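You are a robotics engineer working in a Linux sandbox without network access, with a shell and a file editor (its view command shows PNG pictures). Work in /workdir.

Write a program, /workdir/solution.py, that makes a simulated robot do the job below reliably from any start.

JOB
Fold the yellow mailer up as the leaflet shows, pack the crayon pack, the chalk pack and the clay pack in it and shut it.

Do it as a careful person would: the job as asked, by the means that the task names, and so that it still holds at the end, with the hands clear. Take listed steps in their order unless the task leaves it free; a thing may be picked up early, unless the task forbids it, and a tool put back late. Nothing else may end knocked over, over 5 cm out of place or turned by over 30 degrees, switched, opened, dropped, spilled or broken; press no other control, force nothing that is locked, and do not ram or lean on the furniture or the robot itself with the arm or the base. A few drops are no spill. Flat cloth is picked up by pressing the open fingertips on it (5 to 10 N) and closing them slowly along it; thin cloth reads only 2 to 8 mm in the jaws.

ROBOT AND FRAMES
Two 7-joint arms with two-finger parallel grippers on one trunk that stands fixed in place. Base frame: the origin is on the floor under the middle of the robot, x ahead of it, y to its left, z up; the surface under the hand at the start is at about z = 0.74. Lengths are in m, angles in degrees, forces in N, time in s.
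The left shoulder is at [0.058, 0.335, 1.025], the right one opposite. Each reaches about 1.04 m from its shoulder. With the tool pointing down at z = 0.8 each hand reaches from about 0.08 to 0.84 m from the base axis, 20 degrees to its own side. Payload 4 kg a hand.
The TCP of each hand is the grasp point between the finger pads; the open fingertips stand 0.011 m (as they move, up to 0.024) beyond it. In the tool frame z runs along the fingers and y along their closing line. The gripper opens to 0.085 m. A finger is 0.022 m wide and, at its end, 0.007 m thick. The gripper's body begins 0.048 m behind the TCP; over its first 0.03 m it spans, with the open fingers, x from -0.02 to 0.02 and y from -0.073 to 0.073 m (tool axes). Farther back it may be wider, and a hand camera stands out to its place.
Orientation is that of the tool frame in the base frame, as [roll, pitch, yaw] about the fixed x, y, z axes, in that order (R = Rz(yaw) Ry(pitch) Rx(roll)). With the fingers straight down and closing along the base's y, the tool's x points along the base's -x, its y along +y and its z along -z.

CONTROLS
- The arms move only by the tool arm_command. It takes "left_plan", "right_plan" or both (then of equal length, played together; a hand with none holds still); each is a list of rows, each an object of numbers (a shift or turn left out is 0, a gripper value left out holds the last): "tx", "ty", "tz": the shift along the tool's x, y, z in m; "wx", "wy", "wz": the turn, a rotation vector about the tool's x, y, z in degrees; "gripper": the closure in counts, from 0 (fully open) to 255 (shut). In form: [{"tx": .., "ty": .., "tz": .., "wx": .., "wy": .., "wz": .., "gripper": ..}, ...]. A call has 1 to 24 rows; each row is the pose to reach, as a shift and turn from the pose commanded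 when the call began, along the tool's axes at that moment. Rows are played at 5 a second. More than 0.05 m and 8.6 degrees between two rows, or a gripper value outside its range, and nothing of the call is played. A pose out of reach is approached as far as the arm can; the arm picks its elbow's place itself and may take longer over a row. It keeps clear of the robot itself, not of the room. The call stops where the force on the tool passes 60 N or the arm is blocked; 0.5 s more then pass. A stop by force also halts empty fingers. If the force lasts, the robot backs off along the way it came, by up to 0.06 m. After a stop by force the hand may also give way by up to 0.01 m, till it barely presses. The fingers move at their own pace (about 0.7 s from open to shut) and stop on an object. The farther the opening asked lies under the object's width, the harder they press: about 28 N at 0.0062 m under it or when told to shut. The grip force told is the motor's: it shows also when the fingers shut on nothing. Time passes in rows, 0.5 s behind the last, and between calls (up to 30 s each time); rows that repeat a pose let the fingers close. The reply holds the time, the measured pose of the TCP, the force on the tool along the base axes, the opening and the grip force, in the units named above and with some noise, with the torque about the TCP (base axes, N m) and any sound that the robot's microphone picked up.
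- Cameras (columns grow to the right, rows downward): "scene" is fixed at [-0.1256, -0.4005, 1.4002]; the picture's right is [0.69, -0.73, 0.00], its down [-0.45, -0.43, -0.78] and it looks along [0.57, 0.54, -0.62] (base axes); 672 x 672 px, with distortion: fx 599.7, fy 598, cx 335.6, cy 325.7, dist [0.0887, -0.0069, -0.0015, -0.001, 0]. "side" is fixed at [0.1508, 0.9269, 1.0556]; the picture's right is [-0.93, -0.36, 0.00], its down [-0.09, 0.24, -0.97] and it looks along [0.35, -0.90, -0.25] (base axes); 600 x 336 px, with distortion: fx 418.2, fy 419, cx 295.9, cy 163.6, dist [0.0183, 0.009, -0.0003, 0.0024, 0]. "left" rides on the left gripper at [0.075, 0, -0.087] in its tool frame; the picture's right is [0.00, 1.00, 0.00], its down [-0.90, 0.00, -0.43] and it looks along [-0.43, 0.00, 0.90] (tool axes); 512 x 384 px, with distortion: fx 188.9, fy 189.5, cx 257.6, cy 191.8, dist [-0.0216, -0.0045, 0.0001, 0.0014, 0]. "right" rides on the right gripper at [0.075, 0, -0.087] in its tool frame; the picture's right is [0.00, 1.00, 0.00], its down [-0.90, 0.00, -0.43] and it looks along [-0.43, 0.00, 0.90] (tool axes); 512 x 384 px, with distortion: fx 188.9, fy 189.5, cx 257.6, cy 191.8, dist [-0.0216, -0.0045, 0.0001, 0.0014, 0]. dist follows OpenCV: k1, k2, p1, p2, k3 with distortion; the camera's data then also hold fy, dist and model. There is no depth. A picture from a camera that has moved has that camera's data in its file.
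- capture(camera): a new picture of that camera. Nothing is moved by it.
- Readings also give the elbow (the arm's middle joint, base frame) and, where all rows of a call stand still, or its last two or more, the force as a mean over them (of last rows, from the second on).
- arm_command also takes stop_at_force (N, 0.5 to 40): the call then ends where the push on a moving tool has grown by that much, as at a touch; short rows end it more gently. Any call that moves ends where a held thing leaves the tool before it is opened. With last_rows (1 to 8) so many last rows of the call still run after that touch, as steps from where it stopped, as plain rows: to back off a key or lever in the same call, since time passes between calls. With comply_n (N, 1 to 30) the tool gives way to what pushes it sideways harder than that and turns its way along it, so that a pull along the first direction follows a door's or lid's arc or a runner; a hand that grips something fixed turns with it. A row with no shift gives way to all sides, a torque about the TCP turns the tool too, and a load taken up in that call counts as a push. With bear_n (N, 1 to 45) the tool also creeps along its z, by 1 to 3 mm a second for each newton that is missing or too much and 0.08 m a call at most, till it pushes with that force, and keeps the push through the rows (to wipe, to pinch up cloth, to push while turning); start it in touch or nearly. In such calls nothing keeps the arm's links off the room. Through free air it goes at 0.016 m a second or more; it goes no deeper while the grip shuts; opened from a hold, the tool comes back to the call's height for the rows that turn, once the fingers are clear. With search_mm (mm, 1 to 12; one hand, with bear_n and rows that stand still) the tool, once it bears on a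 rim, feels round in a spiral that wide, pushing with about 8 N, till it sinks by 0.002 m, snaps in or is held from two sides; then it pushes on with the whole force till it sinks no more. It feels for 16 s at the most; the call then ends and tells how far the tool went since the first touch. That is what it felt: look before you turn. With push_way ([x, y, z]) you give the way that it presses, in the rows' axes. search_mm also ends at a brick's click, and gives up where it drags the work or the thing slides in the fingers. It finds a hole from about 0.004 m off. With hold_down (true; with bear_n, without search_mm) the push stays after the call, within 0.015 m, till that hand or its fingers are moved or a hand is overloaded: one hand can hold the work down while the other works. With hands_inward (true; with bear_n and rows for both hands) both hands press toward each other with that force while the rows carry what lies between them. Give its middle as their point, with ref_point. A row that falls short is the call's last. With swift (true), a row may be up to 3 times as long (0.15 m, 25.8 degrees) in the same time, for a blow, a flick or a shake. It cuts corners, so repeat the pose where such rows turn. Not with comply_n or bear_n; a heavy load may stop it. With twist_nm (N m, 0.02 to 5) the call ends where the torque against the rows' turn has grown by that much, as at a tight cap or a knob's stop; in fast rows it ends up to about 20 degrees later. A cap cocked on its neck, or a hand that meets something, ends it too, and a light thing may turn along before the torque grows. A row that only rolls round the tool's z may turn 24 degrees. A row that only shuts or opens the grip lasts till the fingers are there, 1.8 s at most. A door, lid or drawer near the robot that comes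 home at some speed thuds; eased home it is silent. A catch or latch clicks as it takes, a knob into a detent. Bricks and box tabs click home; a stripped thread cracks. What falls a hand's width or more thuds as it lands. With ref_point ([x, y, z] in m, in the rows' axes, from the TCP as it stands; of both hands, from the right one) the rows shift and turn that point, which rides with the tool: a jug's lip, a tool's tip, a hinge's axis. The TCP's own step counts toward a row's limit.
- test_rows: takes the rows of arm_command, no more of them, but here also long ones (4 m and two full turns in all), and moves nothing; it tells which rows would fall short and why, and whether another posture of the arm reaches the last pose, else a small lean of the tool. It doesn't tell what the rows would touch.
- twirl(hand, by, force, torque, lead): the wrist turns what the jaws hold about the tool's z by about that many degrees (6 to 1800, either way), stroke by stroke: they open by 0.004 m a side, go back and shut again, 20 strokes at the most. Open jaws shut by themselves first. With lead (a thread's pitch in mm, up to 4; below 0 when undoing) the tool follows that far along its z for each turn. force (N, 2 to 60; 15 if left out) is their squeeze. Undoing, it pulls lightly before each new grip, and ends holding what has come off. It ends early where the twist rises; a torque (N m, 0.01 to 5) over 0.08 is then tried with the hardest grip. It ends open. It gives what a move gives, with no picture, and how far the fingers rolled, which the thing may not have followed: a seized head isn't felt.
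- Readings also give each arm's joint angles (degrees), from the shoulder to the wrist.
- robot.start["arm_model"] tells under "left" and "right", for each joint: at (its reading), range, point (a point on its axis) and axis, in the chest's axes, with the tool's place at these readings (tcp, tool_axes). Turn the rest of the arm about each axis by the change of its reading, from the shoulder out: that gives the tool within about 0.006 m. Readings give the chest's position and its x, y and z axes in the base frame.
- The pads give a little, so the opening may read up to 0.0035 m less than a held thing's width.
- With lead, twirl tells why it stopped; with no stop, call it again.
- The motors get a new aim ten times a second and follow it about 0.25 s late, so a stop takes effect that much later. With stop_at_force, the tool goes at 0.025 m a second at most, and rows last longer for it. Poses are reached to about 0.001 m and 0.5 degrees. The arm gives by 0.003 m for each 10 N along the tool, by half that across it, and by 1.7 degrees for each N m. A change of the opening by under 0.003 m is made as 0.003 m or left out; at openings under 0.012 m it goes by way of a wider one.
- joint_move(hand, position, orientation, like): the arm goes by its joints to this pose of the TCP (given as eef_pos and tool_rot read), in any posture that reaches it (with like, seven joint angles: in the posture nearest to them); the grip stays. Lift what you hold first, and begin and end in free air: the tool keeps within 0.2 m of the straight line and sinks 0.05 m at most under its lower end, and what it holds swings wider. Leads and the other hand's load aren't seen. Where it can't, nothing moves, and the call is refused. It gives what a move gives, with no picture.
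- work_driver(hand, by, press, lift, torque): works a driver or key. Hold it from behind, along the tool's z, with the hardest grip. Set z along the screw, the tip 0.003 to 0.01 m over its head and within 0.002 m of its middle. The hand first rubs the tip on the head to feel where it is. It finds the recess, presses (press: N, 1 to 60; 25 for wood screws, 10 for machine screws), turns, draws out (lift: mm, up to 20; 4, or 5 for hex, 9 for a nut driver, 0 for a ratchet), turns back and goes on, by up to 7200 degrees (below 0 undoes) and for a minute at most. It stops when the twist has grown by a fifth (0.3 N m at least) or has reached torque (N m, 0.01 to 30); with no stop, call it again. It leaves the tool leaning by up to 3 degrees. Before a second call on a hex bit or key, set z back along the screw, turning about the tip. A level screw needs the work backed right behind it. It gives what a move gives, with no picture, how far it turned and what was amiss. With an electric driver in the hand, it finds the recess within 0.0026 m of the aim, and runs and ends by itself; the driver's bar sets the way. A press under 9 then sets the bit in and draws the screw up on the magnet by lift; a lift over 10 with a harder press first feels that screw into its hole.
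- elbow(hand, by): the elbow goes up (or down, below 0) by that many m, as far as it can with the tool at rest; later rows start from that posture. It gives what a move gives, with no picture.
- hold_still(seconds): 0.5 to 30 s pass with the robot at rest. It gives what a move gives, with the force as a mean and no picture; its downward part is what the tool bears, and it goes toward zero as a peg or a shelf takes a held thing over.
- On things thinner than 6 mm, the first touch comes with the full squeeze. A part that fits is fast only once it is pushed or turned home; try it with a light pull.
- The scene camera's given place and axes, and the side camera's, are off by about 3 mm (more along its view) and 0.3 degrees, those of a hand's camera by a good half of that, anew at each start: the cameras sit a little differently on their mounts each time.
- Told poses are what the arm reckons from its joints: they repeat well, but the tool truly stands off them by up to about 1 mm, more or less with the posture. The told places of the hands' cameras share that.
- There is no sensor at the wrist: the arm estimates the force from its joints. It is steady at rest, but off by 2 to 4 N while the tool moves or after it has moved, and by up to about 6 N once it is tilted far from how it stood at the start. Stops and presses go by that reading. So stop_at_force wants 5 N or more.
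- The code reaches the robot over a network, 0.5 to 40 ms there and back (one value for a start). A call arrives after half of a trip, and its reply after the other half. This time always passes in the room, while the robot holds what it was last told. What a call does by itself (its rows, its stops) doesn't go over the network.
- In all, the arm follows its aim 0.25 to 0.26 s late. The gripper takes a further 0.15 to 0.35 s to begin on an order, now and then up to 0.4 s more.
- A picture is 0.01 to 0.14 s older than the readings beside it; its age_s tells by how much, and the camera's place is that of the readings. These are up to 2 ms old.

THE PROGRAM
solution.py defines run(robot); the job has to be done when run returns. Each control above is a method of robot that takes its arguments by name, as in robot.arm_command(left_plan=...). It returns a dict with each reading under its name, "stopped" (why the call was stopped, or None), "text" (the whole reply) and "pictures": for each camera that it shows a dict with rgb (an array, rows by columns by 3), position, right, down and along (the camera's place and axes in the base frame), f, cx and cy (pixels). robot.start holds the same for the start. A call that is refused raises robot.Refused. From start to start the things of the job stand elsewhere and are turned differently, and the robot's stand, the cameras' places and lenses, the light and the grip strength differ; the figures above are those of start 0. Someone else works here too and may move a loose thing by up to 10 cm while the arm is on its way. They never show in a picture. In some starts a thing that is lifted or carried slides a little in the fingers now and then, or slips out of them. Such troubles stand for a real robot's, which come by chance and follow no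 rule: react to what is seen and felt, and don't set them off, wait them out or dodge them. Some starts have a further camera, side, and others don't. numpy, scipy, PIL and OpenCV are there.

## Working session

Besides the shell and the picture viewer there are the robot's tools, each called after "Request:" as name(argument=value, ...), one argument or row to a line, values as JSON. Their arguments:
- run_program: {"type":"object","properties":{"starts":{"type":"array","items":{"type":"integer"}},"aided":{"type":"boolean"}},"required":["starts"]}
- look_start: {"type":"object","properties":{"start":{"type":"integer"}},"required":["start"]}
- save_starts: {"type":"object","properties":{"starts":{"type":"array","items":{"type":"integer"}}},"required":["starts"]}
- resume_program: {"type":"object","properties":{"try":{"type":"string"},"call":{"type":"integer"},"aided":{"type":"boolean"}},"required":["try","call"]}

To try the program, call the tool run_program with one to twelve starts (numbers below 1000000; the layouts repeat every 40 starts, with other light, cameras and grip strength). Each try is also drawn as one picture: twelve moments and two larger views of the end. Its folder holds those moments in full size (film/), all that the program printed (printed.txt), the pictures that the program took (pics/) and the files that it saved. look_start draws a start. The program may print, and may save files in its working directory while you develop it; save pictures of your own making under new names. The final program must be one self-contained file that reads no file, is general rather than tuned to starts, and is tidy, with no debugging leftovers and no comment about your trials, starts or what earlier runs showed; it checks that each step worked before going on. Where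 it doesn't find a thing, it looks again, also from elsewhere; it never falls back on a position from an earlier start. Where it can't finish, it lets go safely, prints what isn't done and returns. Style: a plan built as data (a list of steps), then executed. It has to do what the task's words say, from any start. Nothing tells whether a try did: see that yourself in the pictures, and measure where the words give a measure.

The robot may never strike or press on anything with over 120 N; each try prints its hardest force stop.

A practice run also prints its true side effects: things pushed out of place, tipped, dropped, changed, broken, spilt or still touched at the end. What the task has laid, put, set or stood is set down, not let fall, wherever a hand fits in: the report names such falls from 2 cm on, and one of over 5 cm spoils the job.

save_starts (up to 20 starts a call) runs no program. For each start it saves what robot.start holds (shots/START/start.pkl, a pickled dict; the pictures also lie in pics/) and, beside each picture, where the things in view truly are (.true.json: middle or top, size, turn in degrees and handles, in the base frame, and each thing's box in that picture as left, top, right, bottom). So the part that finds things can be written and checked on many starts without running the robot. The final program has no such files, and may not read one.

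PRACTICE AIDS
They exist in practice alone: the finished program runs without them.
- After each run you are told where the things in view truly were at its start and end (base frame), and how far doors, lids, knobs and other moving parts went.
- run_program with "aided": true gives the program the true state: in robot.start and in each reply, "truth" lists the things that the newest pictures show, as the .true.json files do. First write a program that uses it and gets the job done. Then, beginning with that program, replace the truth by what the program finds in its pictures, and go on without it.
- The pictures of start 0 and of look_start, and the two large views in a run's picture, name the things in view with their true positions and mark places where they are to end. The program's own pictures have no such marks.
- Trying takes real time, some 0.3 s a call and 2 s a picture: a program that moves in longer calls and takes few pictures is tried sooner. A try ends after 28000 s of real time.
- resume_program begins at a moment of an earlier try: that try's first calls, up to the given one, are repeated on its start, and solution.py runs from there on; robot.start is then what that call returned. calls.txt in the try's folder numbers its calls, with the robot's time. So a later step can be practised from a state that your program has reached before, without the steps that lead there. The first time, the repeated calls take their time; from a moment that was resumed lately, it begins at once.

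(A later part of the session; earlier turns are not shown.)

```bash
cd /workdir; cat src/40*.py src/50*.py src/60*.py
```

```text
# ---------------------------------------------------------------- the arms

FULL_OPENING = 85.2
ROWS_A_CALL = 20
# Elbows up and out: the posture from which all paths can be reached, as a place and the joints' angles there.
POSTURES = {"left": ((480, 300), [-24, 30, -58, 85, 25, 80, 147]),
            "right": ((480, -200), [-16, 28, -50, 80, 21, 82, 146])}


class Arms:
    """Moves the hands through poses in the base frame, and keeps what they were last told and what they read."""

    def __init__(self, robot):
        self.robot, self.reading, self.clicks, self.carrying = robot, dict(robot.start), 0, False
        self.last_moved = None
        self.aim = {hand: self.measured(hand) for hand in HANDS}

    def call(self, control, **arguments):
        try:
            reply = getattr(self.robot, control)(**arguments)
        except self.robot.Refused as refusal:
            raise Trouble(f"{control} was refused: {refusal}") from None
        self.reading.update(reply)
        self.clicks += "click" in reply["text"]
        return reply

    def measured(self, hand):
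        axes = Rotation.from_euler("xyz", self.reading[f"{hand}_tool_rot"], degrees=True).as_matrix()
        return Pose(1000 * np.array(self.reading[f"{hand}_eef_pos"], float), axes, self.opening(hand))

    def opening(self, hand):
        return 1000 * self.reading[f"{hand}_opening"]

    def squeeze(self, hand):
        return self.reading[f"{hand}_gripper_force"]

    def fingertips(self, hand):
        pose = self.measured(hand)
        return pose.place + finger_length(0) * pose.axes[:, 2]

    def force(self, hand):
        return np.array(self.reading[f"{hand}_ft_force"], float)

    def adopt_poses(self):
        """After a stop the robot aims at where its hands are."""
        self.aim = {hand: self.measured(hand)._replace(opening=aim.opening) for hand, aim in self.aim.items()}

    def take_posture(self, hand, height):
        """Go into the posture by the joints; where the robot finds no way to a place, try one nearer the trunk."""
        (x, y), joints = POSTURES[hand]
        for nearer in (0, 45, 90, 130):
            with suppress(Trouble):
                self.call("joint_move", hand=hand, position=[(x - nearer) / 1000, y / 1000, height / 1000],
                          orientation=[180, 0, 180], like=joints)
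                self.adopt_poses()
                return
        raise Trouble(f"the {hand} arm finds no way into its posture")

    def wrist_flipped(self, hand):
        return self.reading[f"{hand}_joint angles"][5] < 0

    def move(self, hand, *way, step=40, **options):
        self.last_moved = hand
        self.move_both({hand: way}, step, **options)

    def move_freely(self, hand, *way, step, most):
        """A move in which the hand should meet less than a force."""
        self.move(hand, *way, step=step, stop_at_force=most)
        if np.linalg.norm(self.aim[hand].place - way[-1].place) > 3:
            raise Trouble(f"something is in the way of the {hand} hand")

    def move_both(self, ways, step=40, **options):
        """Lead each hand through its way in rows of at most step. The hands pass their poses together."""
        paths = {hand: [self.aim[hand]] for hand in ways}
        for k in range(max(map(len, ways.values()))):
            legs = {hand: (paths[hand][-1], way[min(k, len(way) - 1)]) for hand, way in ways.items()}
            turns = {hand: Rotation.from_matrix(a.axes.T @ b.axes).as_rotvec() for hand, (a, b) in legs.items()}
            length = max(max(np.linalg.norm(b.place - a.place) / step, np.degrees(np.linalg.norm(turns[hand])) / 8)
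                         for hand, (a, b) in legs.items())
            for share in np.linspace(0, 1, max(1, int(np.ceil(length - 1e-6))) + 1)[1:]:
                for hand, (a, b) in legs.items():
                    axes = a.axes @ Rotation.from_rotvec(share * turns[hand]).as_matrix()
                    paths[hand].append(Pose(a.place + share * (b.place - a.place), axes, b.opening))
        self.play({hand: path[1:] for hand, path in paths.items()}, options)

    def row(self, hand, pose):
        aim = self.aim[hand]
        shift = (pose.place - aim.place) @ aim.axes / 1000
        twist = Rotation.from_matrix(aim.axes.T @ pose.axes).as_rotvec(degrees=True)
        closure = np.clip(255 * (1 - pose.opening / FULL_OPENING), 0, 255)
        return dict(zip(("tx", "ty", "tz", "wx", "wy", "wz", "gripper"), map(float, (*shift, *twist, closure))))

    def play(self, paths, options):
        while any(paths.values()):
            parts = {hand: path[:ROWS_A_CALL] for hand, path in paths.items()}
            plans = {f"{hand}_plan": [self.row(hand, pose) for pose in part] for hand, part in parts.items()}
            reply = self.call("arm_command", **plans, **options)
            stopped, aims = reply["stopped"], dict(self.aim)
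            if stopped:
                self.adopt_poses()
                if "stop_at_force" in options and "held thing" not in stopped:
                    return
                if self.carrying or "held thing" not in stopped:
                    raise Trouble(stopped)
                # Card that slides out from between the jaws stops a call, too; both hands go on.
                done = int(stopped.split("row ")[1].split()[0]) - 1
                left = len(max(paths.values(), key=len)) - done
                paths = {hand: paths[hand][done:] if hand in paths else [aims[hand]] * left for hand in HANDS}
                continue
            for hand, part in parts.items():
                self.aim[hand] = part[-1]
                short = np.linalg.norm(self.measured(hand).place - part[-1].place)
                if short > (3 if "out of reach" in reply["text"] else 15) + 0.8 * np.linalg.norm(self.force(hand)):
                    self.adopt_poses()
                    raise Trouble(f"the {hand} hand can't reach its place")
            paths = {hand: path[ROWS_A_CALL:] for hand, path in paths.items()}


# ---------------------------------------------------------------- the work place

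UPRIGHT = lean()
WORK_YAW = -95.0
MOST_LAG = 30.0  # an arm that stays much farther behind its aim counts as blocked


def within_reach(s, pose):
    """The pose, drawn toward the shoulder on side s if the wrist would stand too far from it."""
    wrist = pose.place - 312 * pose.axes[:, 2] - (58, -s * 335, 1025)
    excess = np.hypot(*wrist[:2]) - np.sqrt(715 ** 2 - wrist[2] ** 2)
    return pose._replace(place=pose.place - max(excess, 0) * unit(wrist * (1, 1, 0)))


class Cell(Arms):
    """The robot, with what it knows of the table and the mailer."""

    def __init__(self, robot):
        super().__init__(robot)
        self.mounts = {hand: np.zeros(6) for hand in HANDS}
        self.mailer = self.table = self.berth = self.contents = None
        self.pictures, self.attempts, self.tops_pressed = [], 0, False

    @property
    def box(self):
        return self.mailer.frame

    @property
    def fold(self):
        return self.mailer.fold

    def felt(self, hand):
        """The force on a hand, along the mailer's axes."""
        return self.force(hand) @ self.box.axes

    def capture(self, hand):
        return Picture(hand, self.call("capture", camera=hand)["pictures"][hand], self.mounts[hand])

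    def hover(self, frame, v, z, spin=0):
        """Both hands side by side over a frame, above all that can stand there."""
        self.move_both({hand: [within_reach(s, frame.tip([s * 150, v, z], lean(spin=-s * spin)))]
                        for s, hand in SIDE.items()})

    def park(self, shift=0):
        flat = self.fold["back wall"] < 45
        self.hover(Frame(self.box.x, self.box.y, WORK_YAW), (70 if flat else -25) + shift, 260 if flat else 290)
        if any(np.linalg.norm(self.measured(hand).place - self.aim[hand].place) > 3 for hand in HANDS):
            self.adopt_poses()

    def unflip_wrists(self):
        """A wrist that has passed through its straight position may stay flipped over, which takes the elbow
        too near the trunk. It is turned back high above the table."""
        self.move_both({hand: [Pose(vec(*place, 1120), Frame(0, 0, -90).axes @ UPRIGHT, 0)]
                        for hand, (place, _) in POSTURES.items()})
        for hand in filter(self.wrist_flipped, HANDS):
            self.take_posture(hand, 1120)

    def look(self, likely):
        """Measure the mailer anew; likely names the creases that may have changed, and their likely angles."""
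        before, self.mailer, self.contents = self.mailer, self.mailer.changed(likely), None
        for shift in (0, -60, 40):
            self.park(shift)
            self.pictures = [self.capture(hand) for hand in HANDS]
            mailer, quality = track(before, self.pictures, likely)
            if quality > 0.55:
                self.mailer = mailer
                return
        raise Trouble("the mailer can't be made out")

    def make_sure(self, hand, likely):
        """In the middle of a step, see with an idle hand that the mailer has stayed in its place."""
        slack = vec(10, 10, 5, *[12 * (name in likely) for name in NAMES[1:]])
        found, quality = fit(self.mailer.changed(likely), [self.capture(hand)], slack)
        if quality < 0.4 or any(np.abs(found.state - self.mailer.state)[:3] > (6, 6, 2.5)):
            raise Trouble("the mailer has moved")

    def inside(self, point):
        u, v, _ = self.box.to_local(point)
        return abs(u) < 86 and abs(v) < 48

    def base_at(self, point):
        """How far over the table a pack lies at a point: in the mailer, on the tray or on the table itself."""
        return 2 * HALF_CARD if self.inside(point) else 5.0 if self.table.gap(point[None])[0] < 0 else 0.0

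    def find(self, name, pictures):
        return find_packs(name, pictures, self.base_at)

    def hold(self, hand, spot, axes, force, above, brace=0 * Z):
        """Press the card on the table with shut fingertips. Returns the way back up."""
        box, push, point = self.box, brace - force * Z, vec(*spot, 3.5)
        self.move(hand, box.low([*spot, above], axes), box.low(point + 4 * Z, axes))
        unloaded, deeper = self.felt(hand), give(axes, push)
        self.move(hand, box.low(point, axes), *[box.low(point + deeper, axes)] * 2, step=8)
        for _ in range(3):
            exerted = unloaded - self.felt(hand)
            if np.linalg.norm(push - exerted) < 5 or exerted[2] > -4:
                break
            more = np.clip(push[2] / exerted[2], 0.7, min(1.8, MOST_LAG / np.linalg.norm(deeper)))
            deeper = more * deeper + give(axes, (push - more * exerted) * (1, 1, 0))
            self.move(hand, *[box.low(point + deeper, axes)] * 2, step=8)
        if self.felt(hand)[2] - unloaded[2] < force / 2 or self.fingertips(hand)[2] > TABLE + 14:
            raise Trouble(f"the {hand} hand doesn't hold the card down")
        return [box.low(point, axes), box.low(point + 8 * Z, axes)]

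    def hold_floor(self, s, worker, v=-8, tilt=11):
        """The hand on side s goes to the pose worker while the other holds the mailer's floor down.
        Returns the holder's way out."""
        box, axes = self.box, lean(-6 * s, -tilt)
        above = box.low([-28 * s, v - 24, 130], axes)
        self.move_both({SIDE[-s]: [above], SIDE[s]: [worker]})
        return self.hold(SIDE[-s], (-28 * s, v), axes, 36, 60) + [above]

    def let_go(self):
        """Take the hands out of the work one by one, whatever they were doing; the one that holds it goes last."""
        for hand in sorted(HANDS, key=lambda hand: hand != self.last_moved):
            here = self.measured(hand)
            loose = here._replace(opening=min(here.opening + 10, FULL_OPENING) * (here.opening > 1.5))
            back = loose._replace(place=here.place - 30 * here.axes[:, 2])
            high = back._replace(place=vec(*back.place[:2], max(back.place[2], TABLE + 250)))
            for way in ([loose] * 4, [back], [high]):
                try:
                    self.move(hand, *way, step=20)
                except Trouble as trouble:
                    print("While letting go:", trouble)
                    with suppress(Trouble):
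                        self.call("elbow", hand=hand, by=0.15)


# ---------------------------------------------------------------- finding and placing the blank

def survey(cell):
    """Find the flat blank, correct the cameras' mounts on it by looking from two sides, and map the table."""
    slack = np.pad(vec(10, 10, 5), (0, len(NAMES) - 1))
    pictures = []
    for hand in HANDS:
        cell.take_posture(hand, 1030)
    for x, y in ((450, 180), (380, 180), (480, 330), (480, 0)):
        cell.hover(Frame(x, y, -90), 0, 270)
        pictures += [cell.capture(hand) for hand in HANDS]
        guess = search_pose(Mailer([x - 40, y, -90, *slack[3:]]), pictures[-2:], 280, 180)
        blank, quality = fit(guess, pictures[-2:], slack)
        if quality > 0.6:
            break
    else:
        raise Trouble("no flat yellow blank is to be seen")
    over = Frame(blank.frame.x, blank.frame.y, WORK_YAW)
    for spin in (0, 179):
        cell.hover(over, 80, 260, spin)
        pictures += [cell.capture(hand) for hand in HANDS]
    cell.hover(over, 80, 260)
    blank, quality = fit(blank, pictures, slack, mount_slack=2.0)
    if quality < 0.8:
        raise Trouble("the pictures of the blank don't agree")
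    cell.mailer, cell.table = blank, TableMap(pictures)
    cell.mounts = {picture.hand: picture.mount for picture in pictures}


SIDE_ROOM = [(s * u, v, 0) for s in SIDE for u, v in ((222, -50), (222, 50), (266, -30), (266, 20), (140, 100))]
FLAT_ROOM = SIDE_ROOM + [(-65, 260, 0), (65, 260, 0), (-138, 185, 0), (138, 185, 0)]
TUCK_ROOM = FLAT_ROOM + [(-30, 290, 0), (5, 290, 0)]
BOX_ROOM = [(s * 135, v, 0) for s in SIDE for v in (-60, 0, 60, 130)]
Berth = namedtuple("Berth", "room front low high")
# room: points that must be free; front: the least way from the floor's middle to the table's edge;
# low, high: the corners of the area in which both arms reach well.
FOR_CREASING = Berth(TUCK_ROOM, 90, (375, 190), (450, 240))
FOR_FRONT = Berth(FLAT_ROOM, 131, (395, 190), (520, 240))
FOR_BACK = Berth(TUCK_ROOM, 70, (380, 190), (450, 240))
FOR_SIDES = Berth(SIDE_ROOM, 70, (430, 195), (470, 240))
FOR_PACKING = Berth(BOX_ROOM, 70, (450, 110), (485, 150))


def berth_cost(cell, berth, places, yaw, spare):
    points = Frame(0, 0, yaw).to_base(berth.room)[:, :2] + places[:, None]
    lack = np.maximum(spare - cell.table.gap(points), 0).max(1)
    lack += np.maximum(cell.table.edge + berth.front + spare - places[:, 0], 0)
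    outside = places - np.clip(places, np.add(berth.low, spare), np.subtract(berth.high, spare))
    return lack + 0.2 * np.linalg.norm(outside, axis=1)


def best_place(cell, berth):
    places = np.mgrid[300:600:2, 100:400:2].reshape(2, -1).T
    middle = np.add(berth.low, berth.high) / 2
    return places[(berth_cost(cell, berth, places, WORK_YAW, spare=8)
                   + 0.01 * np.linalg.norm(places - middle, axis=1)).argmin()]


def lies_in(cell, berth, leeway=1):
    box = cell.box
    here, there = (berth_cost(cell, berth, np.array([place]), yaw, spare=0)[0]
                   for place, yaw in (((box.x, box.y), box.yaw), (best_place(cell, berth), WORK_YAW)))
    return here < there + 2 * leeway and abs(wrap(box.yaw - WORK_YAW)) < 2 + leeway


def drag(cell, berth):
    """Press on the card with both hands and slide it to its berth. The card lags behind the fingers,
    so they go a little farther."""
    if cell.fold["back wall"] < 45:
        grips = {"left": ((-60, 170), UPRIGHT), "right": ((125, 0), UPRIGHT)}
    elif cell.fold["left outer wall"] < 10 and cell.fold["right outer wall"] < 10:
        grips = {hand: ((s * 130, -12), lean(s * 18, -3)) for s, hand in SIDE.items()}
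    else:
        return shift_box(cell, berth)

    def at(frame, z):
        return {hand: frame.low([*spot, z], axes) for hand, (spot, axes) in grips.items()}

    def lead_hands(*stations, step=40):
        cell.move_both({hand: [station[hand] for station in stations] for hand in HANDS}, step)

    start = cell.mailer.state[:3]
    way = np.append(best_place(cell, berth) - start[:2], wrap(WORK_YAW - start[2]))
    shares = np.linspace(0, 1, int(max(np.linalg.norm(way[:2]) / 10, abs(way[2]) / 3.3)) + 3)
    frames = [Frame(*start + share * way * (1.15, 1.15, 1.2)) for share in shares]
    lead_hands(at(frames[0], 130), at(frames[0], 10))
    lead_hands(at(frames[0], -1.6), step=6)
    lead_hands(*[at(frame, -1.6) for frame in frames[1:]])
    lead_hands(at(frames[-1], 10), step=8)
    lead_hands(at(frames[-1], 130))
    cell.mailer = cell.mailer.moved(*start + way)


def shift_box(cell, berth):
    """Take the standing box by its front wall and slide it to its berth."""
    start, goal, wall = cell.box, Frame(*best_place(cell, berth), WORK_YAW), cell.fold["front wall"]
    axes = lean(0, min(wall, 90) - 90, -90)

    def at(frame, radius, opening):
        return frame.tip(vec(32, -49, HALF_CARD) + radius * raised(-V, min(wall, 90)), axes, opening)

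    cell.move("left", start.tip([-260, -25, 290], UPRIGHT))
    cell.move("right", start.tip([110, -40, 270], axes, 26), at(start, 130, 26), at(start, 75, 26))
    cell.move("right", at(start, 42, 26), *[at(start, 42, 0)] * 6, step=12)
    cell.move("right", *[at(goal, 42, 0)] * 2, step=10)
    cell.mailer = cell.mailer.moved(goal.x, goal.y, goal.yaw)
    cell.move("right", *[at(goal, 42, 26)] * 5, at(goal, 75, 26), step=12)
    cell.move("right", at(goal, 130, 26), goal.tip([110, -40, 270], axes))


# ---------------------------------------------------------------- creasing flat flaps

def lift_edge(cell, hand, hinge, out, length, spot, holder_axes, push, angle):
    """No finger fits under a flat flap. So one hand holds the card down at spot, while the other pushes
    on the flap's cut edge and takes it up by friction, till the crease keeps a bend."""
    box, holder, hinge = cell.box, "left" if hand == "right" else "right", vec(*hinge, 0)
    half = 11 if out[1] else 7

    def edge_at(point):
        return box.tip(point + half * out, UPRIGHT)

    def pressure(bend):
        return (cell.felt(hand) - unloaded) @ raised(out, bend)

    edge, above = hinge + length * out, box.low([*spot, 60], holder_axes)
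    cell.move_both({hand: [edge_at(edge + 8 * out + 60 * Z)], holder: [above]})
    cell.move(hand, edge_at(edge + 8 * out + 10 * Z))
    release = cell.hold(holder, spot, holder_axes, min(46, 2 * push), 10)
    unloaded, held = cell.felt(hand), cell.aim[holder]
    braced = held._replace(place=held.place + box.axes @ give(holder_axes, 0.55 * push * out))
    cell.move(hand, edge_at(edge + 8 * out - 1.5 * Z), edge_at(edge - 2 * Z), step=6)
    aim = edge + give(UPRIGHT, -push * out) - (3 + 6 * max(0, out[1])) * Z
    cell.move_both({hand: [edge_at(aim)], holder: [braced]}, step=4)
    for _ in range(3):
        if pressure(0) > push - 2:
            break
        aim -= give(UPRIGHT, min(6, push - pressure(0)) * out)
        cell.move(hand, edge_at(aim))
    bend, kept = 0, True
    for _ in range(12):
        stride, more = min(6 if bend < 16 else 12, angle - bend), np.clip(0.6 * (push - pressure(bend)), -4, 4)
        way = []
        for to in np.linspace(bend, bend + stride, int(np.ceil(stride / 3)) + 1)[1:]:
            swing = raised(out, to) - raised(out, bend)
            way.append(aim + length * swing + give(UPRIGHT, -push * swing - more * raised(out, to)))
        cell.move(hand, *map(edge_at, way))
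        aim, edge = way[-1], box.to_local(cell.fingertips(hand)) - half * out
        bend = max(0, np.degrees(np.arctan2(edge[2], (edge - hinge) @ out)))
        kept = pressure(bend) > push / 3
        if bend > angle - 3 or not kept:
            break
    cell.move_both({hand: [edge_at(edge)], holder: [held]}, step=6)
    beyond = hinge + (length + 14) * out
    cell.move(hand, edge_at(edge + 8 * out - 3 * Z), edge_at(beyond + (edge[2] + (-6 if kept else 2)) * Z),
              edge_at(beyond + 70 * Z), step=20)
    cell.move(holder, *release, above)


def lift_side(cell, s):
    lift_edge(cell, SIDE[s], (s * 156, 0), s * U, 60.7, (s * 132, 0), lean(-s * 30), 16 + cell.attempts, 54)


def lift_tuck(cell):
    lift_edge(cell, "left", (-12, 202.5), V, 54, (10, 180), lean(38), 25 + cell.attempts, 50)


def lift_front(cell):
    lift_edge(cell, "right", (24, -49), -V, 58.5, (20, 2), lean(-24, 28), 29 + cell.attempts, 44)


# ---------------------------------------------------------------- front wall, back wall and ears

def fold_front(cell):
    """Slip under the creased front wall, raise it and push it far over the floor."""
    box, holder_axes, axes = cell.box, lean(-22, 28), lean(20, -8)

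    def at(angle, radius, dz=0):
        return box.tip(vec(40, -49, HALF_CARD + dz) + radius * raised(-V, angle) - lead(axes, V - 0.5 * Z), axes)

    cell.move_both({"left": [box.low([12, 2, 60], holder_axes)], "right": [box.low([40, -135, 70], axes)]})
    release = cell.hold("left", (12, 2), holder_axes, 40, 10, brace=-4 * V)
    cell.move("right", at(17, 72, -13))
    cell.move("right", at(17, 62, -13), at(17, 52, -13), at(24, 52, -14), at(31, 52, -15), at(40, 53, -16),
              at(50, 53, -16), at(60, 54, -15), at(70, 54, -13), at(80, 55, -11), step=10)
    cell.move("right", *[at(angle, 47) for angle in (90, 100, 110, 120, 130, 140, 148, 155, 160, 160)])
    cell.move("right", *[at(angle, 47) for angle in range(150, 55, -10)], at(60, 70, 30))
    cell.move("left", *release, box.low([12, 2, 90], holder_axes))


def fold_back(cell):
    """Raise back wall, lid and tuck flap as one lever by the flap's edge, in two strokes, so that the
    lid's crease isn't bent; then push the wall itself far over the floor."""
    box, holder_axes, tilted = cell.box, lean(35), lean(0, 18)
    lever = 201 - 0.35 * max(0, cell.fold["tuck flap"] - 21)  # a steeper flap makes it shorter

    def at(angle, radius, dz=0, dv=0, axes=UPRIGHT):
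        return box.tip(vec(55, 49 + dv, dz) + radius * raised(V, angle) - 11 * axes[:, 0], axes)

    cell.move_both({"left": [box.tip([-60, 200, 200], UPRIGHT)], "right": [box.low([138, 2, 40], holder_axes)]})
    release = cell.hold("right", (138, 2), holder_axes, 35, 40)
    cell.move("left", at(4.5, 216, 100), at(4.5, 216, 10))
    cell.move("left", at(4.5, 214, -15), at(4.5, lever + 1, -15), *[at(a, lever, -15) for a in (8, 12, 16, 20)], step=8)
    cell.move("left", *[at(a, lever, -15) for a in range(24, 57, 4)])
    cell.move("left", *[at(a, lever, -15) for a in range(50, 25, -6)], at(22, 215, -15), at(22, 228, -15))
    cell.move("left", at(21, 215, -68, 8.5), at(21, lever, -68, 8.5), step=15)
    cell.move("left", *[at(a, lever, -68 + (a - 21) * 0.08, 8.5) for a in np.linspace(21, 85, 15)[1:]])
    cell.move("left", *[at(a, 138) for a in range(85, 128, 7)])
    cell.move("left", at(126, 110), at(126, 80, axes=tilted), at(126, 52, axes=tilted), step=15)
    cell.move("left", *[at(a, 52, axes=tilted) for a in (138, 138, 147, 147, 153, 153, 153)], step=5)
    cell.move("left", *[at(a, 52, axes=tilted) for a in range(145, 119, -8)], at(110, 70, axes=tilted),
              *[at(a, 105, axes=tilted) for a in range(100, 59, -8)], step=20)
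    cell.move("right", *release, box.low([170, 0, 120], UPRIGHT))
    cell.move("left", box.low([0, 150, 270], UPRIGHT))


def fold_ear(cell, s, wall):
    """Sweep an ear round its hinge till it nearly meets its wall."""
    box, hand, back = cell.box, SIDE[s], wall == "back"
    out, upright = (V if back else -V), cell.fold[f"{wall} wall"]
    hinge, inward = s * 90 * U + 49 * out + HALF_CARD * Z + 15 * raised(out, upright), raised(out, upright + 90)
    # How the wrist leans outward and back as the ear's angle grows.
    angles, outward, backward = zip(*([(0, 50, 12), (35, 48, 2), (70, 38, -12), (110, 30, -16), (170, 26, -18)]
                                      if back else [(0, 28, -15), (90, 28, -5), (170, 26, 0)]))

    def at(angle, radius=36, dz=0, deeper=0):
        along, push = s * cos(angle) * U + sin(angle) * inward, -s * sin(angle) * U + cos(angle) * inward
        spin = np.interp(angle, [35, 110], [12, 0]) if back and s < 0 else 0
        axes = lean(s * np.interp(angle, angles, outward), np.interp(angle, angles, backward), spin)
        point = hinge + radius * along - push * (thickness(axes, push) + HALF_CARD - deeper)
        return box.tip([*point[:2], np.interp(angle, [0, 90, 180], [16, 19, 16]) + dz], axes)

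    release = cell.hold_floor(s, box.low([s * 170, -70, 130], lean(s * 25)), v=0, tilt=10)
    if back:
        cell.move(hand, at(-10, 80, 90, -12), at(-10, 70, 15, -14), at(-10, 38, 0, -14))
    else:
        cell.move(hand, at(-10, 35, 90, -48), at(-10, 35, 0, -44), at(-10, 35, 0, -12))
    cell.move(hand, *[at(a, deeper=np.interp(a, [0, 120, 180], [0, 2, 4])) for a in [*range(-10, 181, 10), 180, 180]])
    cell.move(hand, *[at(a) for a in range(165, 69, -15)], at(70, 40, 10, -4), at(70, 70, 90, -4))
    cell.move(SIDE[-s], *release)
```

```bash
cd /workdir; cat src/70*.py src/75*.py src/80*.py src/90*.py
```

```text
# ---------------------------------------------------------------- the side walls

def side_hold(cell, s):
    return cell.hold_floor(s, cell.box.low([s * 190, -50, 150], lean(s * 20)))


def raise_walls(cell):
    """Folding the ears has drawn the front and back walls outward; push both up again."""
    box, axes = cell.box, lean(20)

    def lead_finger(*points, step=40):
        cell.move("right", *[box.tip(point, axes) for point in points], step=step)

    release = side_hold(cell, 1)
    lead_finger((100, -120, 110), (68, -115, 38))
    lead_finger((68, -57, 38), step=15)
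    lead_finger((68, -78, 38), step=4)
    lead_finger((68, -90, 100), (190, -50, 170), (215, 60, 170), (205, 160, 130), (122, 160, 98))
    lead_finger((122, 100, 98), (122, 55, 108), step=20)
    lead_finger((122, 100, 104), step=8)
    lead_finger((215, 100, 140), (215, 0, 150))
    cell.move("left", *release)


def roll_side(cell, s):
    """Raise a side and roll its inner wall over the ears; on the way back, crease its narrow top."""
    box, hand, out = cell.box, SIDE[s], s * U
    hinge = vec(s * 93.4, -12, HALF_CARD)

    def at(u, z, tilt=32):
        return box.tip([s * u, -12, z], lean(s * tilt, -6))

    def behind_flap(outer, flap, radius, tilt=32):
        axes, push = lean(s * tilt, -6), raised(out, flap + 90)
        point = hinge + 66 * raised(out, outer) + radius * raised(out, flap)
        return box.tip(point - push * (thickness(axes, push) + HALF_CARD), axes)

    def on_top(outer, top, inner, tilt, deeper=3):
        flap = outer + top + inner
        point = hinge + 59.1 * raised(out, outer) + 6.7 * raised(out, outer + top) + 8 * raised(out, flap)
        point += (HALF_CARD - deeper) * raised(out, flap - 90) + 7 * raised(out, 180 - tilt)
        return box.tip(point, lean(s * tilt, -6))

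    release = side_hold(cell, s)
    cell.move(hand, at(230, 60), at(229, 30))
    cell.move_freely(hand, at(228, 6), at(219, 6), at(216, 9), at(213, 14), at(209, 19), at(200, 21), at(185, 22),
                     behind_flap(2, 81, 17), step=12, most=20)
    cell.move(hand, *[behind_flap(*stage) for stage in ((10, 90, 16), (20, 100, 16), (32, 112, 15), (45, 125, 15),
                                                        (60, 140, 16), (75, 155, 17), (86, 166, 18, 26))], step=12)
    cell.move(hand, at(77, 68, 20), at(75, 62, 18), at(74, 56, 18), step=4)
    cell.move(hand, on_top(88, 80, 34, 20), on_top(75, 88, 24, 24), on_top(60, 100, 12, 28, 4),
              on_top(48, 112, 2, 32, 6), *[on_top(38, 124, -8, 35, 8)] * 3, step=5)
    cell.move(hand, on_top(42, 80, 10, 35, 0), on_top(42, 60, 20, 35, -8), at(170, 110, 35), step=8)
    cell.move(SIDE[-s], *release)


def pinch_ears(cell, s):
    """Take both ears of a side by their tips and draw them down, which stands the front and back walls
    upright. It takes the lightest grip that holds, for the ears have to slide in it, and keeps its hold."""
    box, hand, middle = cell.box, SIDE[s], 0.5

    def at(z, opening):
        return box.tip([s * 90, middle, z], lean(0, -10), opening)

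    def height():
        return cell.fingertips(hand)[2] - TABLE

    cell.move(hand, at(130, 22), at(65, 22))
    cell.move(hand, at(21, 22), step=20)
    middle -= box.to_local(cell.fingertips(hand))[1] - middle  # the fingers barely span the gap between the ears
    for grip in (2.8, 2.1, 0):
        cell.move(hand, *[at(21, grip)] * 7)
        if cell.squeeze(hand) > 7.5:
            break
    walls = (cell.fold["front wall"] + cell.fold["back wall"]) / 2
    goal, z = height() - (86 - walls) / 1.15, 17
    for _ in range(8):
        if height() - goal < 0.8 or cell.felt(hand)[2] > 48:
            break
        z -= np.clip(height() - goal, 1.5, 5)
        cell.move(hand, at(z, grip), step=2)
    if abs(s * box.to_local(cell.fingertips(hand))[0] - 90) > 4.5:
        raise Trouble("the ears have buckled sideways")
    cell.make_sure(SIDE[-s], {"front wall": 87, "back wall": 87})
    return [at(height() - 1, grip), *[at(height() - 1, 20)] * 5, at(70, 20), at(130, 20)]


def over_top(box, s, z):
    return box.tip([s * 89.5, -12, z], lean(0, -6))


def lock_side(cell, s):
    """Close the rolled side over the ears between the jaws, slide its tab into the floor's slot and
    press its top flat. The first side needs the walls held upright from the other."""
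    box, hand, out = cell.box, SIDE[s], s * U

    def astride(outer, radius, tilt, width, opening=None, back=0):
        axes = lean(s * tilt, -6)
        point = vec(s * 93.4, -12, HALF_CARD) + radius * raised(out, outer) + HALF_CARD * raised(out, outer - 90)
        point += width / 2 * raised(out, 180 - tilt) - back * axes[:, 2]
        return box.tip(point, axes, width if opening is None else opening, width)

    def on_wall(z, opening):
        return astride(90, z, 0, 9.5, opening)

    if cell.fold[f"{SIDE[-s]} outer wall"] < 80:
        release = pinch_ears(cell, -s)
    else:
        release = side_hold(cell, s)
    clicks, below = cell.clicks, np.clip(cell.fold[f"{hand} outer wall"] - 15, 8, 30)
    cell.move(hand, astride(below, 58, 55, 52, back=60))
    cell.move(hand, astride(below, 56, 55, 52), step=12)
    cell.move(hand, astride(50, 52, 48, 50), astride(70, 48, 40, 46), astride(88, 42, 30, 40), step=12)
    cell.move_freely(hand, astride(90, 34, 20, 38), astride(90, 24, 10, 36), astride(90, 13, 2, 35), step=8, most=25)
    for width in (26, 20, 15, 11):
        cell.move(hand, *[astride(90, 13, 0, width)] * 3)
    cell.move(hand, *[on_wall(13, 6)] * 4)
    cell.move(hand, on_wall(1, 6), step=3)
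    if cell.clicks == clicks:
        cell.move(hand, *[on_wall(1, 3)] * 3, on_wall(-11, 3), step=3)
    cell.move(hand, on_wall(11, 6), *[on_wall(11, 20)] * 4, step=5)
    cell.move(hand, on_wall(80, 20), *[on_wall(76, 0)] * 4, step=20)
    for z in (49, 46):
        cell.move(hand, over_top(box, s, 64), *[over_top(box, s, z)] * 2, step=5)
        cell.move(hand, over_top(box, s, 70), step=6)
        if cell.clicks > clicks:
            break
    cell.move(hand, over_top(box, s, 130))
    cell.move(SIDE[-s], *release, step=20)


def press_tops(cell):
    """Press both locked sides' tops at once, and feel that they bear the fingers."""
    def lead_hands(*heights, step=40):
        cell.move_both({hand: [over_top(cell.box, s, z) for z in heights] for s, hand in SIDE.items()}, step)
        return np.array([cell.felt(hand)[2] for hand in HANDS])

    unloaded = lead_hands(130, 72)
    cell.tops_pressed = min(lead_hands(64, 48, 48, step=5) - unloaded) > 10
    lead_hands(70, step=6)
    lead_hands(130)


# ---------------------------------------------------------------- packing

CARRYING = lean(0, -22)
GRIP, GRIP_HEIGHT, TOUCH = 38, 5.5, 10
SIDE_PLACE = 48


def over_pack(frame, u, z, opening, v=0):
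    return frame.low([u, v + 3, z], CARRYING, opening, width=0)


def grip_height(cell):
    return cell.fingertips("right")[2] + lead(CARRYING, -Z)[2] - TABLE


def holds_pack(cell):
    return GRIP + 1.5 < cell.opening("right") < PACK_WIDTH + 4


def contents(cell):
    """Where along u each pack in the mailer lies, seen from right above it."""
    if cell.contents is None:
        cell.move_both({"left": [cell.box.tip([-220, -25, 290], UPRIGHT)],
                        "right": [cell.box.tip([0, -30, 170], UPRIGHT)]})
        cell.contents = packs_inside(cell.box, cell.capture("right"))
        cell.move("right", cell.box.tip([110, -40, 270], UPRIGHT))
    return cell.contents


def search_pack(cell, name):
    """A pack outside the mailer, in the newest pictures or else in new ones from other places."""
    def candidates(pictures):
        return [pack for pack in cell.find(name, pictures) if not cell.inside(pack.frame.origin)]

    packs = candidates(cell.pictures)
    for u, v in ((300, 20), (300, -100), (300, 120), (460, 20), (120, -130)):
        if any(pack.misfit < 3.5 for pack in packs):
            break
        cell.move("right", within_reach(1, cell.box.tip([u, v, 290], UPRIGHT)))
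        packs += candidates([cell.capture("right")])
    if not packs:
        raise Trouble(f"the {name} is nowhere to be seen")
    return min(packs, key=lambda pack: pack.misfit)


def pick_pack(cell, name):
    """Come down on a pack in stages, looking again at each, and lift it. Returns where it lay."""
    pack, stages = search_pack(cell, name), [130, 30]
    for _ in range(8):
        # Of the two ways round, the one that the right wrist can turn to.
        frame = Frame(pack.frame.x, pack.frame.y, (pack.frame.yaw + 260) % 180 - 260)
        if not stages:
            break
        cell.move("right", over_pack(frame, 0, pack.base + stages.pop(0), 62))
        seen = cell.find(name, [cell.capture("right")])
        if seen and np.linalg.norm(seen[0].frame.origin - frame.origin) < 12:
            pack = seen[0]
        else:
            cell.move("right", over_pack(frame, 0, 230, 62))
            cell.pictures, stages = [cell.capture("right")], [130, 30]
            pack = search_pack(cell, name)
    z = pack.base + GRIP_HEIGHT
    cell.move("right", over_pack(frame, 0, pack.base + 24, 62))
    cell.move("right", over_pack(frame, 0, z, 62), step=6, stop_at_force=TOUCH)
    if grip_height(cell) > z + 4:
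        raise Trouble(f"the fingers don't get down beside the {name}")
    cell.move("right", *[over_pack(frame, 0, z, GRIP)] * 4)
    cell.move("right", over_pack(frame, 0, z + 14, GRIP), step=7)
    if not holds_pack(cell):
        raise Trouble(f"the {name} isn't between the jaws")
    return frame


def set_down(cell, frame, u, z, v=0):
    """Lower the pack till the fingers are at a height or it touches, and let it go."""
    cell.move("right", over_pack(frame, u, z, GRIP, v), step=6, stop_at_force=TOUCH)
    z = max(z, grip_height(cell))
    if z > 40:
        raise Trouble("the pack has met something on its way down")
    cell.carrying = False
    cell.move("right", *[over_pack(frame, u, z, 48, v)] * 3)
    cell.move("right", over_pack(frame, u, z + 22, 48, v), step=12)


def lay_in(cell, name, others):
    """The first two packs are set down near the middle, where the jaws have room; the last is let go
    just above the floor, between the others. All keep to the back, out of the tuck flap's way."""
    box = cell.box
    if len(others) < 2:
        u, z = -21 * np.sign(others[0]) if others else -21, 2 * HALF_CARD + GRIP_HEIGHT + 0.5
    else:
        u, z = np.clip(np.mean(others), -10, 10), 2 * HALF_CARD + PACK_HEIGHT + 0.7
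    cell.move("right", over_pack(box, u / 2, 85, GRIP, -70))
    picture = cell.capture("right")
    patches = colour_patches(picture, name)
    if not (patches and holds_pack(cell)):
        raise Trouble(f"the {name} has slipped out")
    unslid = PACK_CORNERS + (u / 2, -70, 85 - GRIP_HEIGHT)
    slid, _ = fit_corners(picture, patches[0], lambda slid: box.to_base(unslid + (0, *slid)), [0, 0])
    v = 1.5 - 0.8 * np.clip(slid[0], -12, 12)
    cell.move("right", over_pack(box, u / 2, 80, GRIP, v))
    cell.move("right", over_pack(box, u / 2, 50, GRIP, v), over_pack(box, u, 30, GRIP, v), step=6, stop_at_force=TOUCH)
    cell.move("right", over_pack(box, u, 26, GRIP, v + 3), stop_at_force=TOUCH)
    set_down(cell, box, u, z, v + 3)
    cell.move("right", over_pack(box, 0, 75, 48), over_pack(box, 0, 110, 48, -50))


def put_pack(cell, name):
    """Carry a pack into the mailer; one that can't get in goes back to where it lay."""
    others = list(contents(cell).values())
    frame = pick_pack(cell, name)
    cell.carrying = True
    try:
        cell.move("right", over_pack(frame, 0, 90, GRIP), over_pack(cell.box, 170, 90, GRIP, -70))
        lay_in(cell, name, others)
    except Trouble:
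        if cell.carrying and holds_pack(cell):
            here = cell.aim["right"]
            cell.move("right", here._replace(place=vec(*here.place[:2], TABLE + 125)),
                      over_pack(cell.box, 170, 100, GRIP, -70), *[over_pack(frame, 0, z, GRIP) for z in (100, 35)])
            set_down(cell, frame, 0, cell.base_at(frame.origin) + GRIP_HEIGHT)
        raise
    finally:
        cell.carrying = False


def own_side(cell, name):
    """The side on which a pack lies, seen from the other packs or else from the middle."""
    places = contents(cell)
    others = [u for other, u in places.items() if other != name]
    return 1 if places.get(name, 0) > np.mean(others or [0]) else -1


def lies_aside(cell, name):
    return own_side(cell, name) * contents(cell).get(name, 0) > SIDE_PLACE - 4.5


def push_aside(cell, name):
    """Push a pack toward its side, but not so far that the lid's wing would come down on it. Between two
    packs, only the narrow tips of the fingers need to get in."""
    box, s = cell.box, own_side(cell, name)
    start, end = contents(cell).get(name, 21 * s) - 35 * s, (SIDE_PLACE - 34) * s

    def at(u, z, v=6):
        return over_pack(box, u, z, 0, v)

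    cell.move("right", at(0, 130, -30), at(start / 2, 75, 0), at(start, 28))
    cell.move("right", at(start, 6), step=6, stop_at_force=TOUCH)
    if grip_height(cell) > PACK_HEIGHT - 1:
        raise Trouble(f"the fingers don't get down beside the {name}")
    cell.move("right", *[at(end, 6)] * 2, at(end - 14 * s, 8), step=10)
    cell.move("right", at(0, 75, 0), at(0, 110, -50))


# ---------------------------------------------------------------- wings, tuck flap and lid

LID_HINGE, LID_LENGTH = vec(0, 49, 60.4), 94.5


def forward(angle):
    """The upward direction, tipped toward the front wall."""
    return raised(-V, 90 - angle)


def lid_angle(cell):
    return cell.fold["back wall"] + cell.fold["lid"] - 90


def on_flap(lid, flap, radius):
    return LID_HINGE + LID_LENGTH * forward(lid) + radius * forward(lid + flap)


def fold_wing(cell, s):
    """Sweep a wing of the standing lid round its hinge; the lid gives way a little meanwhile."""
    box, hand, rest = cell.box, SIDE[s], lid_angle(cell)

    def at(angle, radius=38, dz=0, deeper=0, load=1):
        lid = rest + load * np.interp(angle, [0, 15, 90, 165, 180], [0, 9, 0, -10, -13])
        inward = forward(lid + 90)
        along, push = s * cos(angle) * U + sin(angle) * inward, -s * sin(angle) * U + cos(angle) * inward
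        axes = lean(s * np.interp(angle, [0, 90, 170], [26, 30, 22]), np.interp(angle, [0, 90, 170], [0, -12, -25]))
        point = LID_HINGE + s * 82 * U + 48 * forward(lid) + radius * along + dz * Z
        return box.tip(point - push * (thickness(axes, push) + HALF_CARD - deeper), axes)

    release = side_hold(cell, s)
    cell.move(hand, at(0, 130, 40, -5), at(0, 110, 20, -22), at(0, 38, 0, -16))
    cell.move(hand, *[at(a, deeper=np.interp(a, [0, 120, 180], [2, 3, 4])) for a in [*range(0, 181, 10), 180, 180]])
    cell.move(hand, *[at(a, load=(a - 75) / 105) for a in range(168, 71, -12)], at(72, 70, 20, -6, load=0))
    cell.move(SIDE[-s], *release)


def fold_tuck(cell):
    """Press on the edge of the tuck flap, along the lid, till the flap has buckled past square."""
    box, rest, start = cell.box, lid_angle(cell), cell.fold["tuck flap"]

    def at(flap, force=0, lid=13, back=0):
        axes = lean(0, -np.interp(flap, [20, 60, 110], [5, 14, 32]))
        return box.tip(on_flap(lid, flap, 54) - back * axes[:, 2] - 0.5 * force * forward(lid), axes)

    cell.move("left", box.tip([-220, -20, 250], UPRIGHT))
    cell.move("right", box.tip([30, -20, 280], UPRIGHT), at(start, lid=rest, back=50), at(start, lid=rest, back=8))
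    cell.move("right", at(start, lid=rest), at(start, 8, rest + 1), at(start, 14, rest + 6), step=4)
    cell.move("right", *[at(flap, min(22, 6.5 / sin(flap)), np.interp(flap, [start, start + 12], [rest + 6, 13]))
                         for flap in [*np.linspace(start, 110, 19)[1:], 110, 110]])
    cell.move("right", *[at(flap, lid=(flap - 45) / 5) for flap in range(100, 44, -11)], at(45, lid=0, back=30),
              box.tip([30, -20, 280], UPRIGHT))


def shut_lid(cell):
    """Squeeze lid and tuck flap into a V between the jaws, carry them down till the flap is behind the
    front wall, let the flap go and press the lid home."""
    box, rest, start = cell.box, lid_angle(cell), cell.fold["tuck flap"]
    bite, folded = 30, 122
    narrow = 2 * bite * cos(folded / 2) + 2 * HALF_CARD * sin(folded / 2)

    def jaws(point, tilt, width, deeper):
        # Leaning back, the arm reaches only if it also leans to its own side.
        aside = np.interp(tilt, [-10, 20], [0, 16])
        point = point + (deeper - 11 * sin(aside)) * lean(0, tilt)[:, 2] + 11 * sin(aside) * U
        return box.tip(point, turn(U, -tilt) @ lean(aside, 0, -90), width)

    def by_flap(lid, flap, tilt, width, deeper):
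        point = on_flap(lid, flap, bite) - HALF_CARD * forward(lid + flap + 90) + width / 2 * forward(-90 - tilt)
        return jaws(point, tilt, width, deeper)

    def by_lid(lid, tilt, width, deeper=2.5):
        point = LID_HINGE + (LID_LENGTH - bite) * forward(lid) - HALF_CARD * forward(lid + 90)
        return jaws(point - width / 2 * forward(-90 - tilt), tilt, width, deeper)

    def on_lid(z):
        return box.tip([0, -32, z], lean(0, -8, -90))

    cell.move("left", box.tip([-260, -60, 250], UPRIGHT))
    cell.move("right", box.tip([150, -25, 270], lean(0, 0, -90)))
    if rest < 62:
        grasp = np.clip(rest, 10, 44)
        tilt = 90 - folded / 2 - grasp
        cell.move("right", by_flap(rest, start, min(tilt, 6), 66, -50))
        cell.move("right", by_flap(rest, start, tilt, 66, -6), step=20)
        cell.move("right", *[by_flap(rest + (grasp - rest) * k, start + (folded - start) * k, tilt,
                                     66 + (narrow - 66) * k ** 2, 2.5 * k)
                             for k in [*np.linspace(0, 1, 11), 1]], step=20)
        for first, last in ((grasp, 45), (45, 56), (56, 66)):
            cell.move("right", *[by_lid(lid, 90 - folded / 2 - lid, narrow)
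                                 for lid in np.arange(last, first, -3.5)[::-1]], step=20)
        # The hand straightens as it opens, so that the front finger passes over the front wall.
        cell.move("right", *[by_lid(66, *pair) for pair in ((-33, 34), (-28, 38), (-23, 44), (-18, 50), (-15, 56))],
                  *[by_lid(66, -15, 62)] * 3, step=20)
        cell.move("right", *[by_lid(lid, 51 - lid, 62) for lid in (70, 74, 78, 82, 86, 88, 88)], step=20)
        cell.move("right", *[by_lid(lid, 51 - lid, 62, 0) for lid in range(84, 65, -4)],
                  by_lid(66, -15, 62, -60), step=20)
    cell.move("right", on_lid(140), on_lid(110))
    cell.move("right", on_lid(64), *[on_lid(50)] * 3, on_lid(62), step=5)
    cell.move("right", on_lid(130))


# ---------------------------------------------------------------- the plan

Step = namedtuple("Step", "name act arguments likely check")
# act(cell, *arguments) does the step; likely holds the angles at which creases should then rest;
# check(cell) tells from the newest look whether the step is done.


def placing(name, berth):
    return Step(name, drag, (berth,), {}, lambda cell: lies_in(cell, berth))


def folding(name, act, arguments, goals, also=None):
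    """goals gives each crease its least, likely and greatest angle; also, other creases that move.
    Pictures tell an angle to some degrees only, so each attempt made lowers the least by one."""
    def check(cell):
        return all(low - cell.attempts <= cell.fold[crease] <= high for crease, (low, _, high) in goals.items())

    return Step(name, act, arguments, {**(also or {}), **{crease: goal[1] for crease, goal in goals.items()}}, check)


def packing(name):
    return Step(f"pack the {name}", put_pack, (name,), {}, lambda cell: name in contents(cell))


def pushing(name):
    return Step(f"push the {name} aside", push_aside, (name,), {}, lambda cell: lies_aside(cell, name))


UNFLIPPING = Step("turn the wrists back", Cell.unflip_wrists, (), {},
                  lambda cell: not any(map(cell.wrist_flipped, HANDS)))
PLAN = [
    placing("lay the blank straight", FOR_CREASING),
    *[folding(f"crease the {side} inner wall", lift_side, (s,), {f"{side} inner wall": (13, 20, 60)})
      for s, side in SIDE.items()],
    folding("crease the tuck flap", lift_tuck, (), {"tuck flap": (13, 19, 60)}),
    placing("bring the front wall onto the table", FOR_FRONT),
    folding("crease the front wall", lift_front, (), {"front wall": (11, 17, 60)}),
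    folding("fold the front wall up", fold_front, (), {"front wall": (68, 78, 100)}),
    placing("bring the tuck flap within reach", FOR_BACK),
    folding("fold the back wall up", fold_back, (), {"back wall": (68, 78, 100)}, {"lid": 0, "tuck flap": 22}),
    placing("bring the sides within reach", FOR_SIDES),
    *[folding(f"fold the {side} {wall} ear in", fold_ear, (s, wall), {f"{side} {wall} ear": (78, 90, 110)},
              {f"{wall} wall": 68}) for s, side in SIDE.items() for wall in ("front", "back")],
    folding("push the walls upright", raise_walls, (), {"front wall": (72, 76, 92), "back wall": (72, 76, 92)}),
    *[step for s, side in SIDE.items() for step in (
        folding(f"roll the {side} side over", roll_side, (s,), {f"{side} outer wall": (24, 36, 96)},
                {f"{side} wall top": 56, f"{side} inner wall": 25}),
        folding(f"lock the {side} side", lock_side, (s,), {f"{side} outer wall": (84, 90, 96)},
                {f"{side} wall top": 93, f"{side} inner wall": 86, "front wall": 88, "back wall": 88}))],
    Step("press the sides' tops flat", press_tops, (), {}, lambda cell: cell.tops_pressed),
    UNFLIPPING,
    placing("bring the box near the packs", FOR_PACKING),
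    *[folding(f"fold the {side} wing in", fold_wing, (s,), {f"{side} lid wing": (80, 90, 110)}, {"lid": 0})
      for s, side in SIDE.items()],
    packing("crayon pack"),
    pushing("crayon pack"),
    packing("chalk pack"),
    pushing("chalk pack"),
    packing("clay pack"),
    UNFLIPPING,
    folding("fold the tuck flap", fold_tuck, (), {"tuck flap": (48, 58, 90)}, {"lid": 0}),
    Step("shut the lid", shut_lid, (), {"lid": 91, "tuck flap": 88}, lambda cell: lid_angle(cell) > 86),
]
MOST_ATTEMPTS = 5


def carry_out(cell, step):
    """Do a step and look whether it worked; try again where it didn't."""
    if step.act is drag:
        cell.berth, = step.arguments
    for attempts in count():
        cell.attempts = attempts
        if step.check(cell):
            return
        if attempts == MOST_ATTEMPTS:
            raise Trouble(f"'{step.name}' didn't work in {attempts} attempts")
        if step.act is not drag and not lies_in(cell, cell.berth, leeway=4 if attempts < 2 else 1):
            carry_out(cell, placing("bring the mailer back", cell.berth))
            cell.attempts = attempts
        try:
            step.act(cell, *step.arguments)
        except Trouble as trouble:
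            print(f"Trouble with '{step.name}': {trouble}")
            cell.let_go()
        cell.look(step.likely)


def run(robot):
    """Work through the plan. Whatever ends it early, the hands let go."""
    cell, steps = Cell(robot), list(PLAN)
    try:
        survey(cell)
        cell.look({})
        while steps:
            carry_out(cell, steps[0])
            print("Done:", steps.pop(0).name)
    except Exception as trouble:
        cell.let_go()
        print(f"Stopped: {trouble}. Not done: {'; '.join(step.name for step in steps)}.")
```

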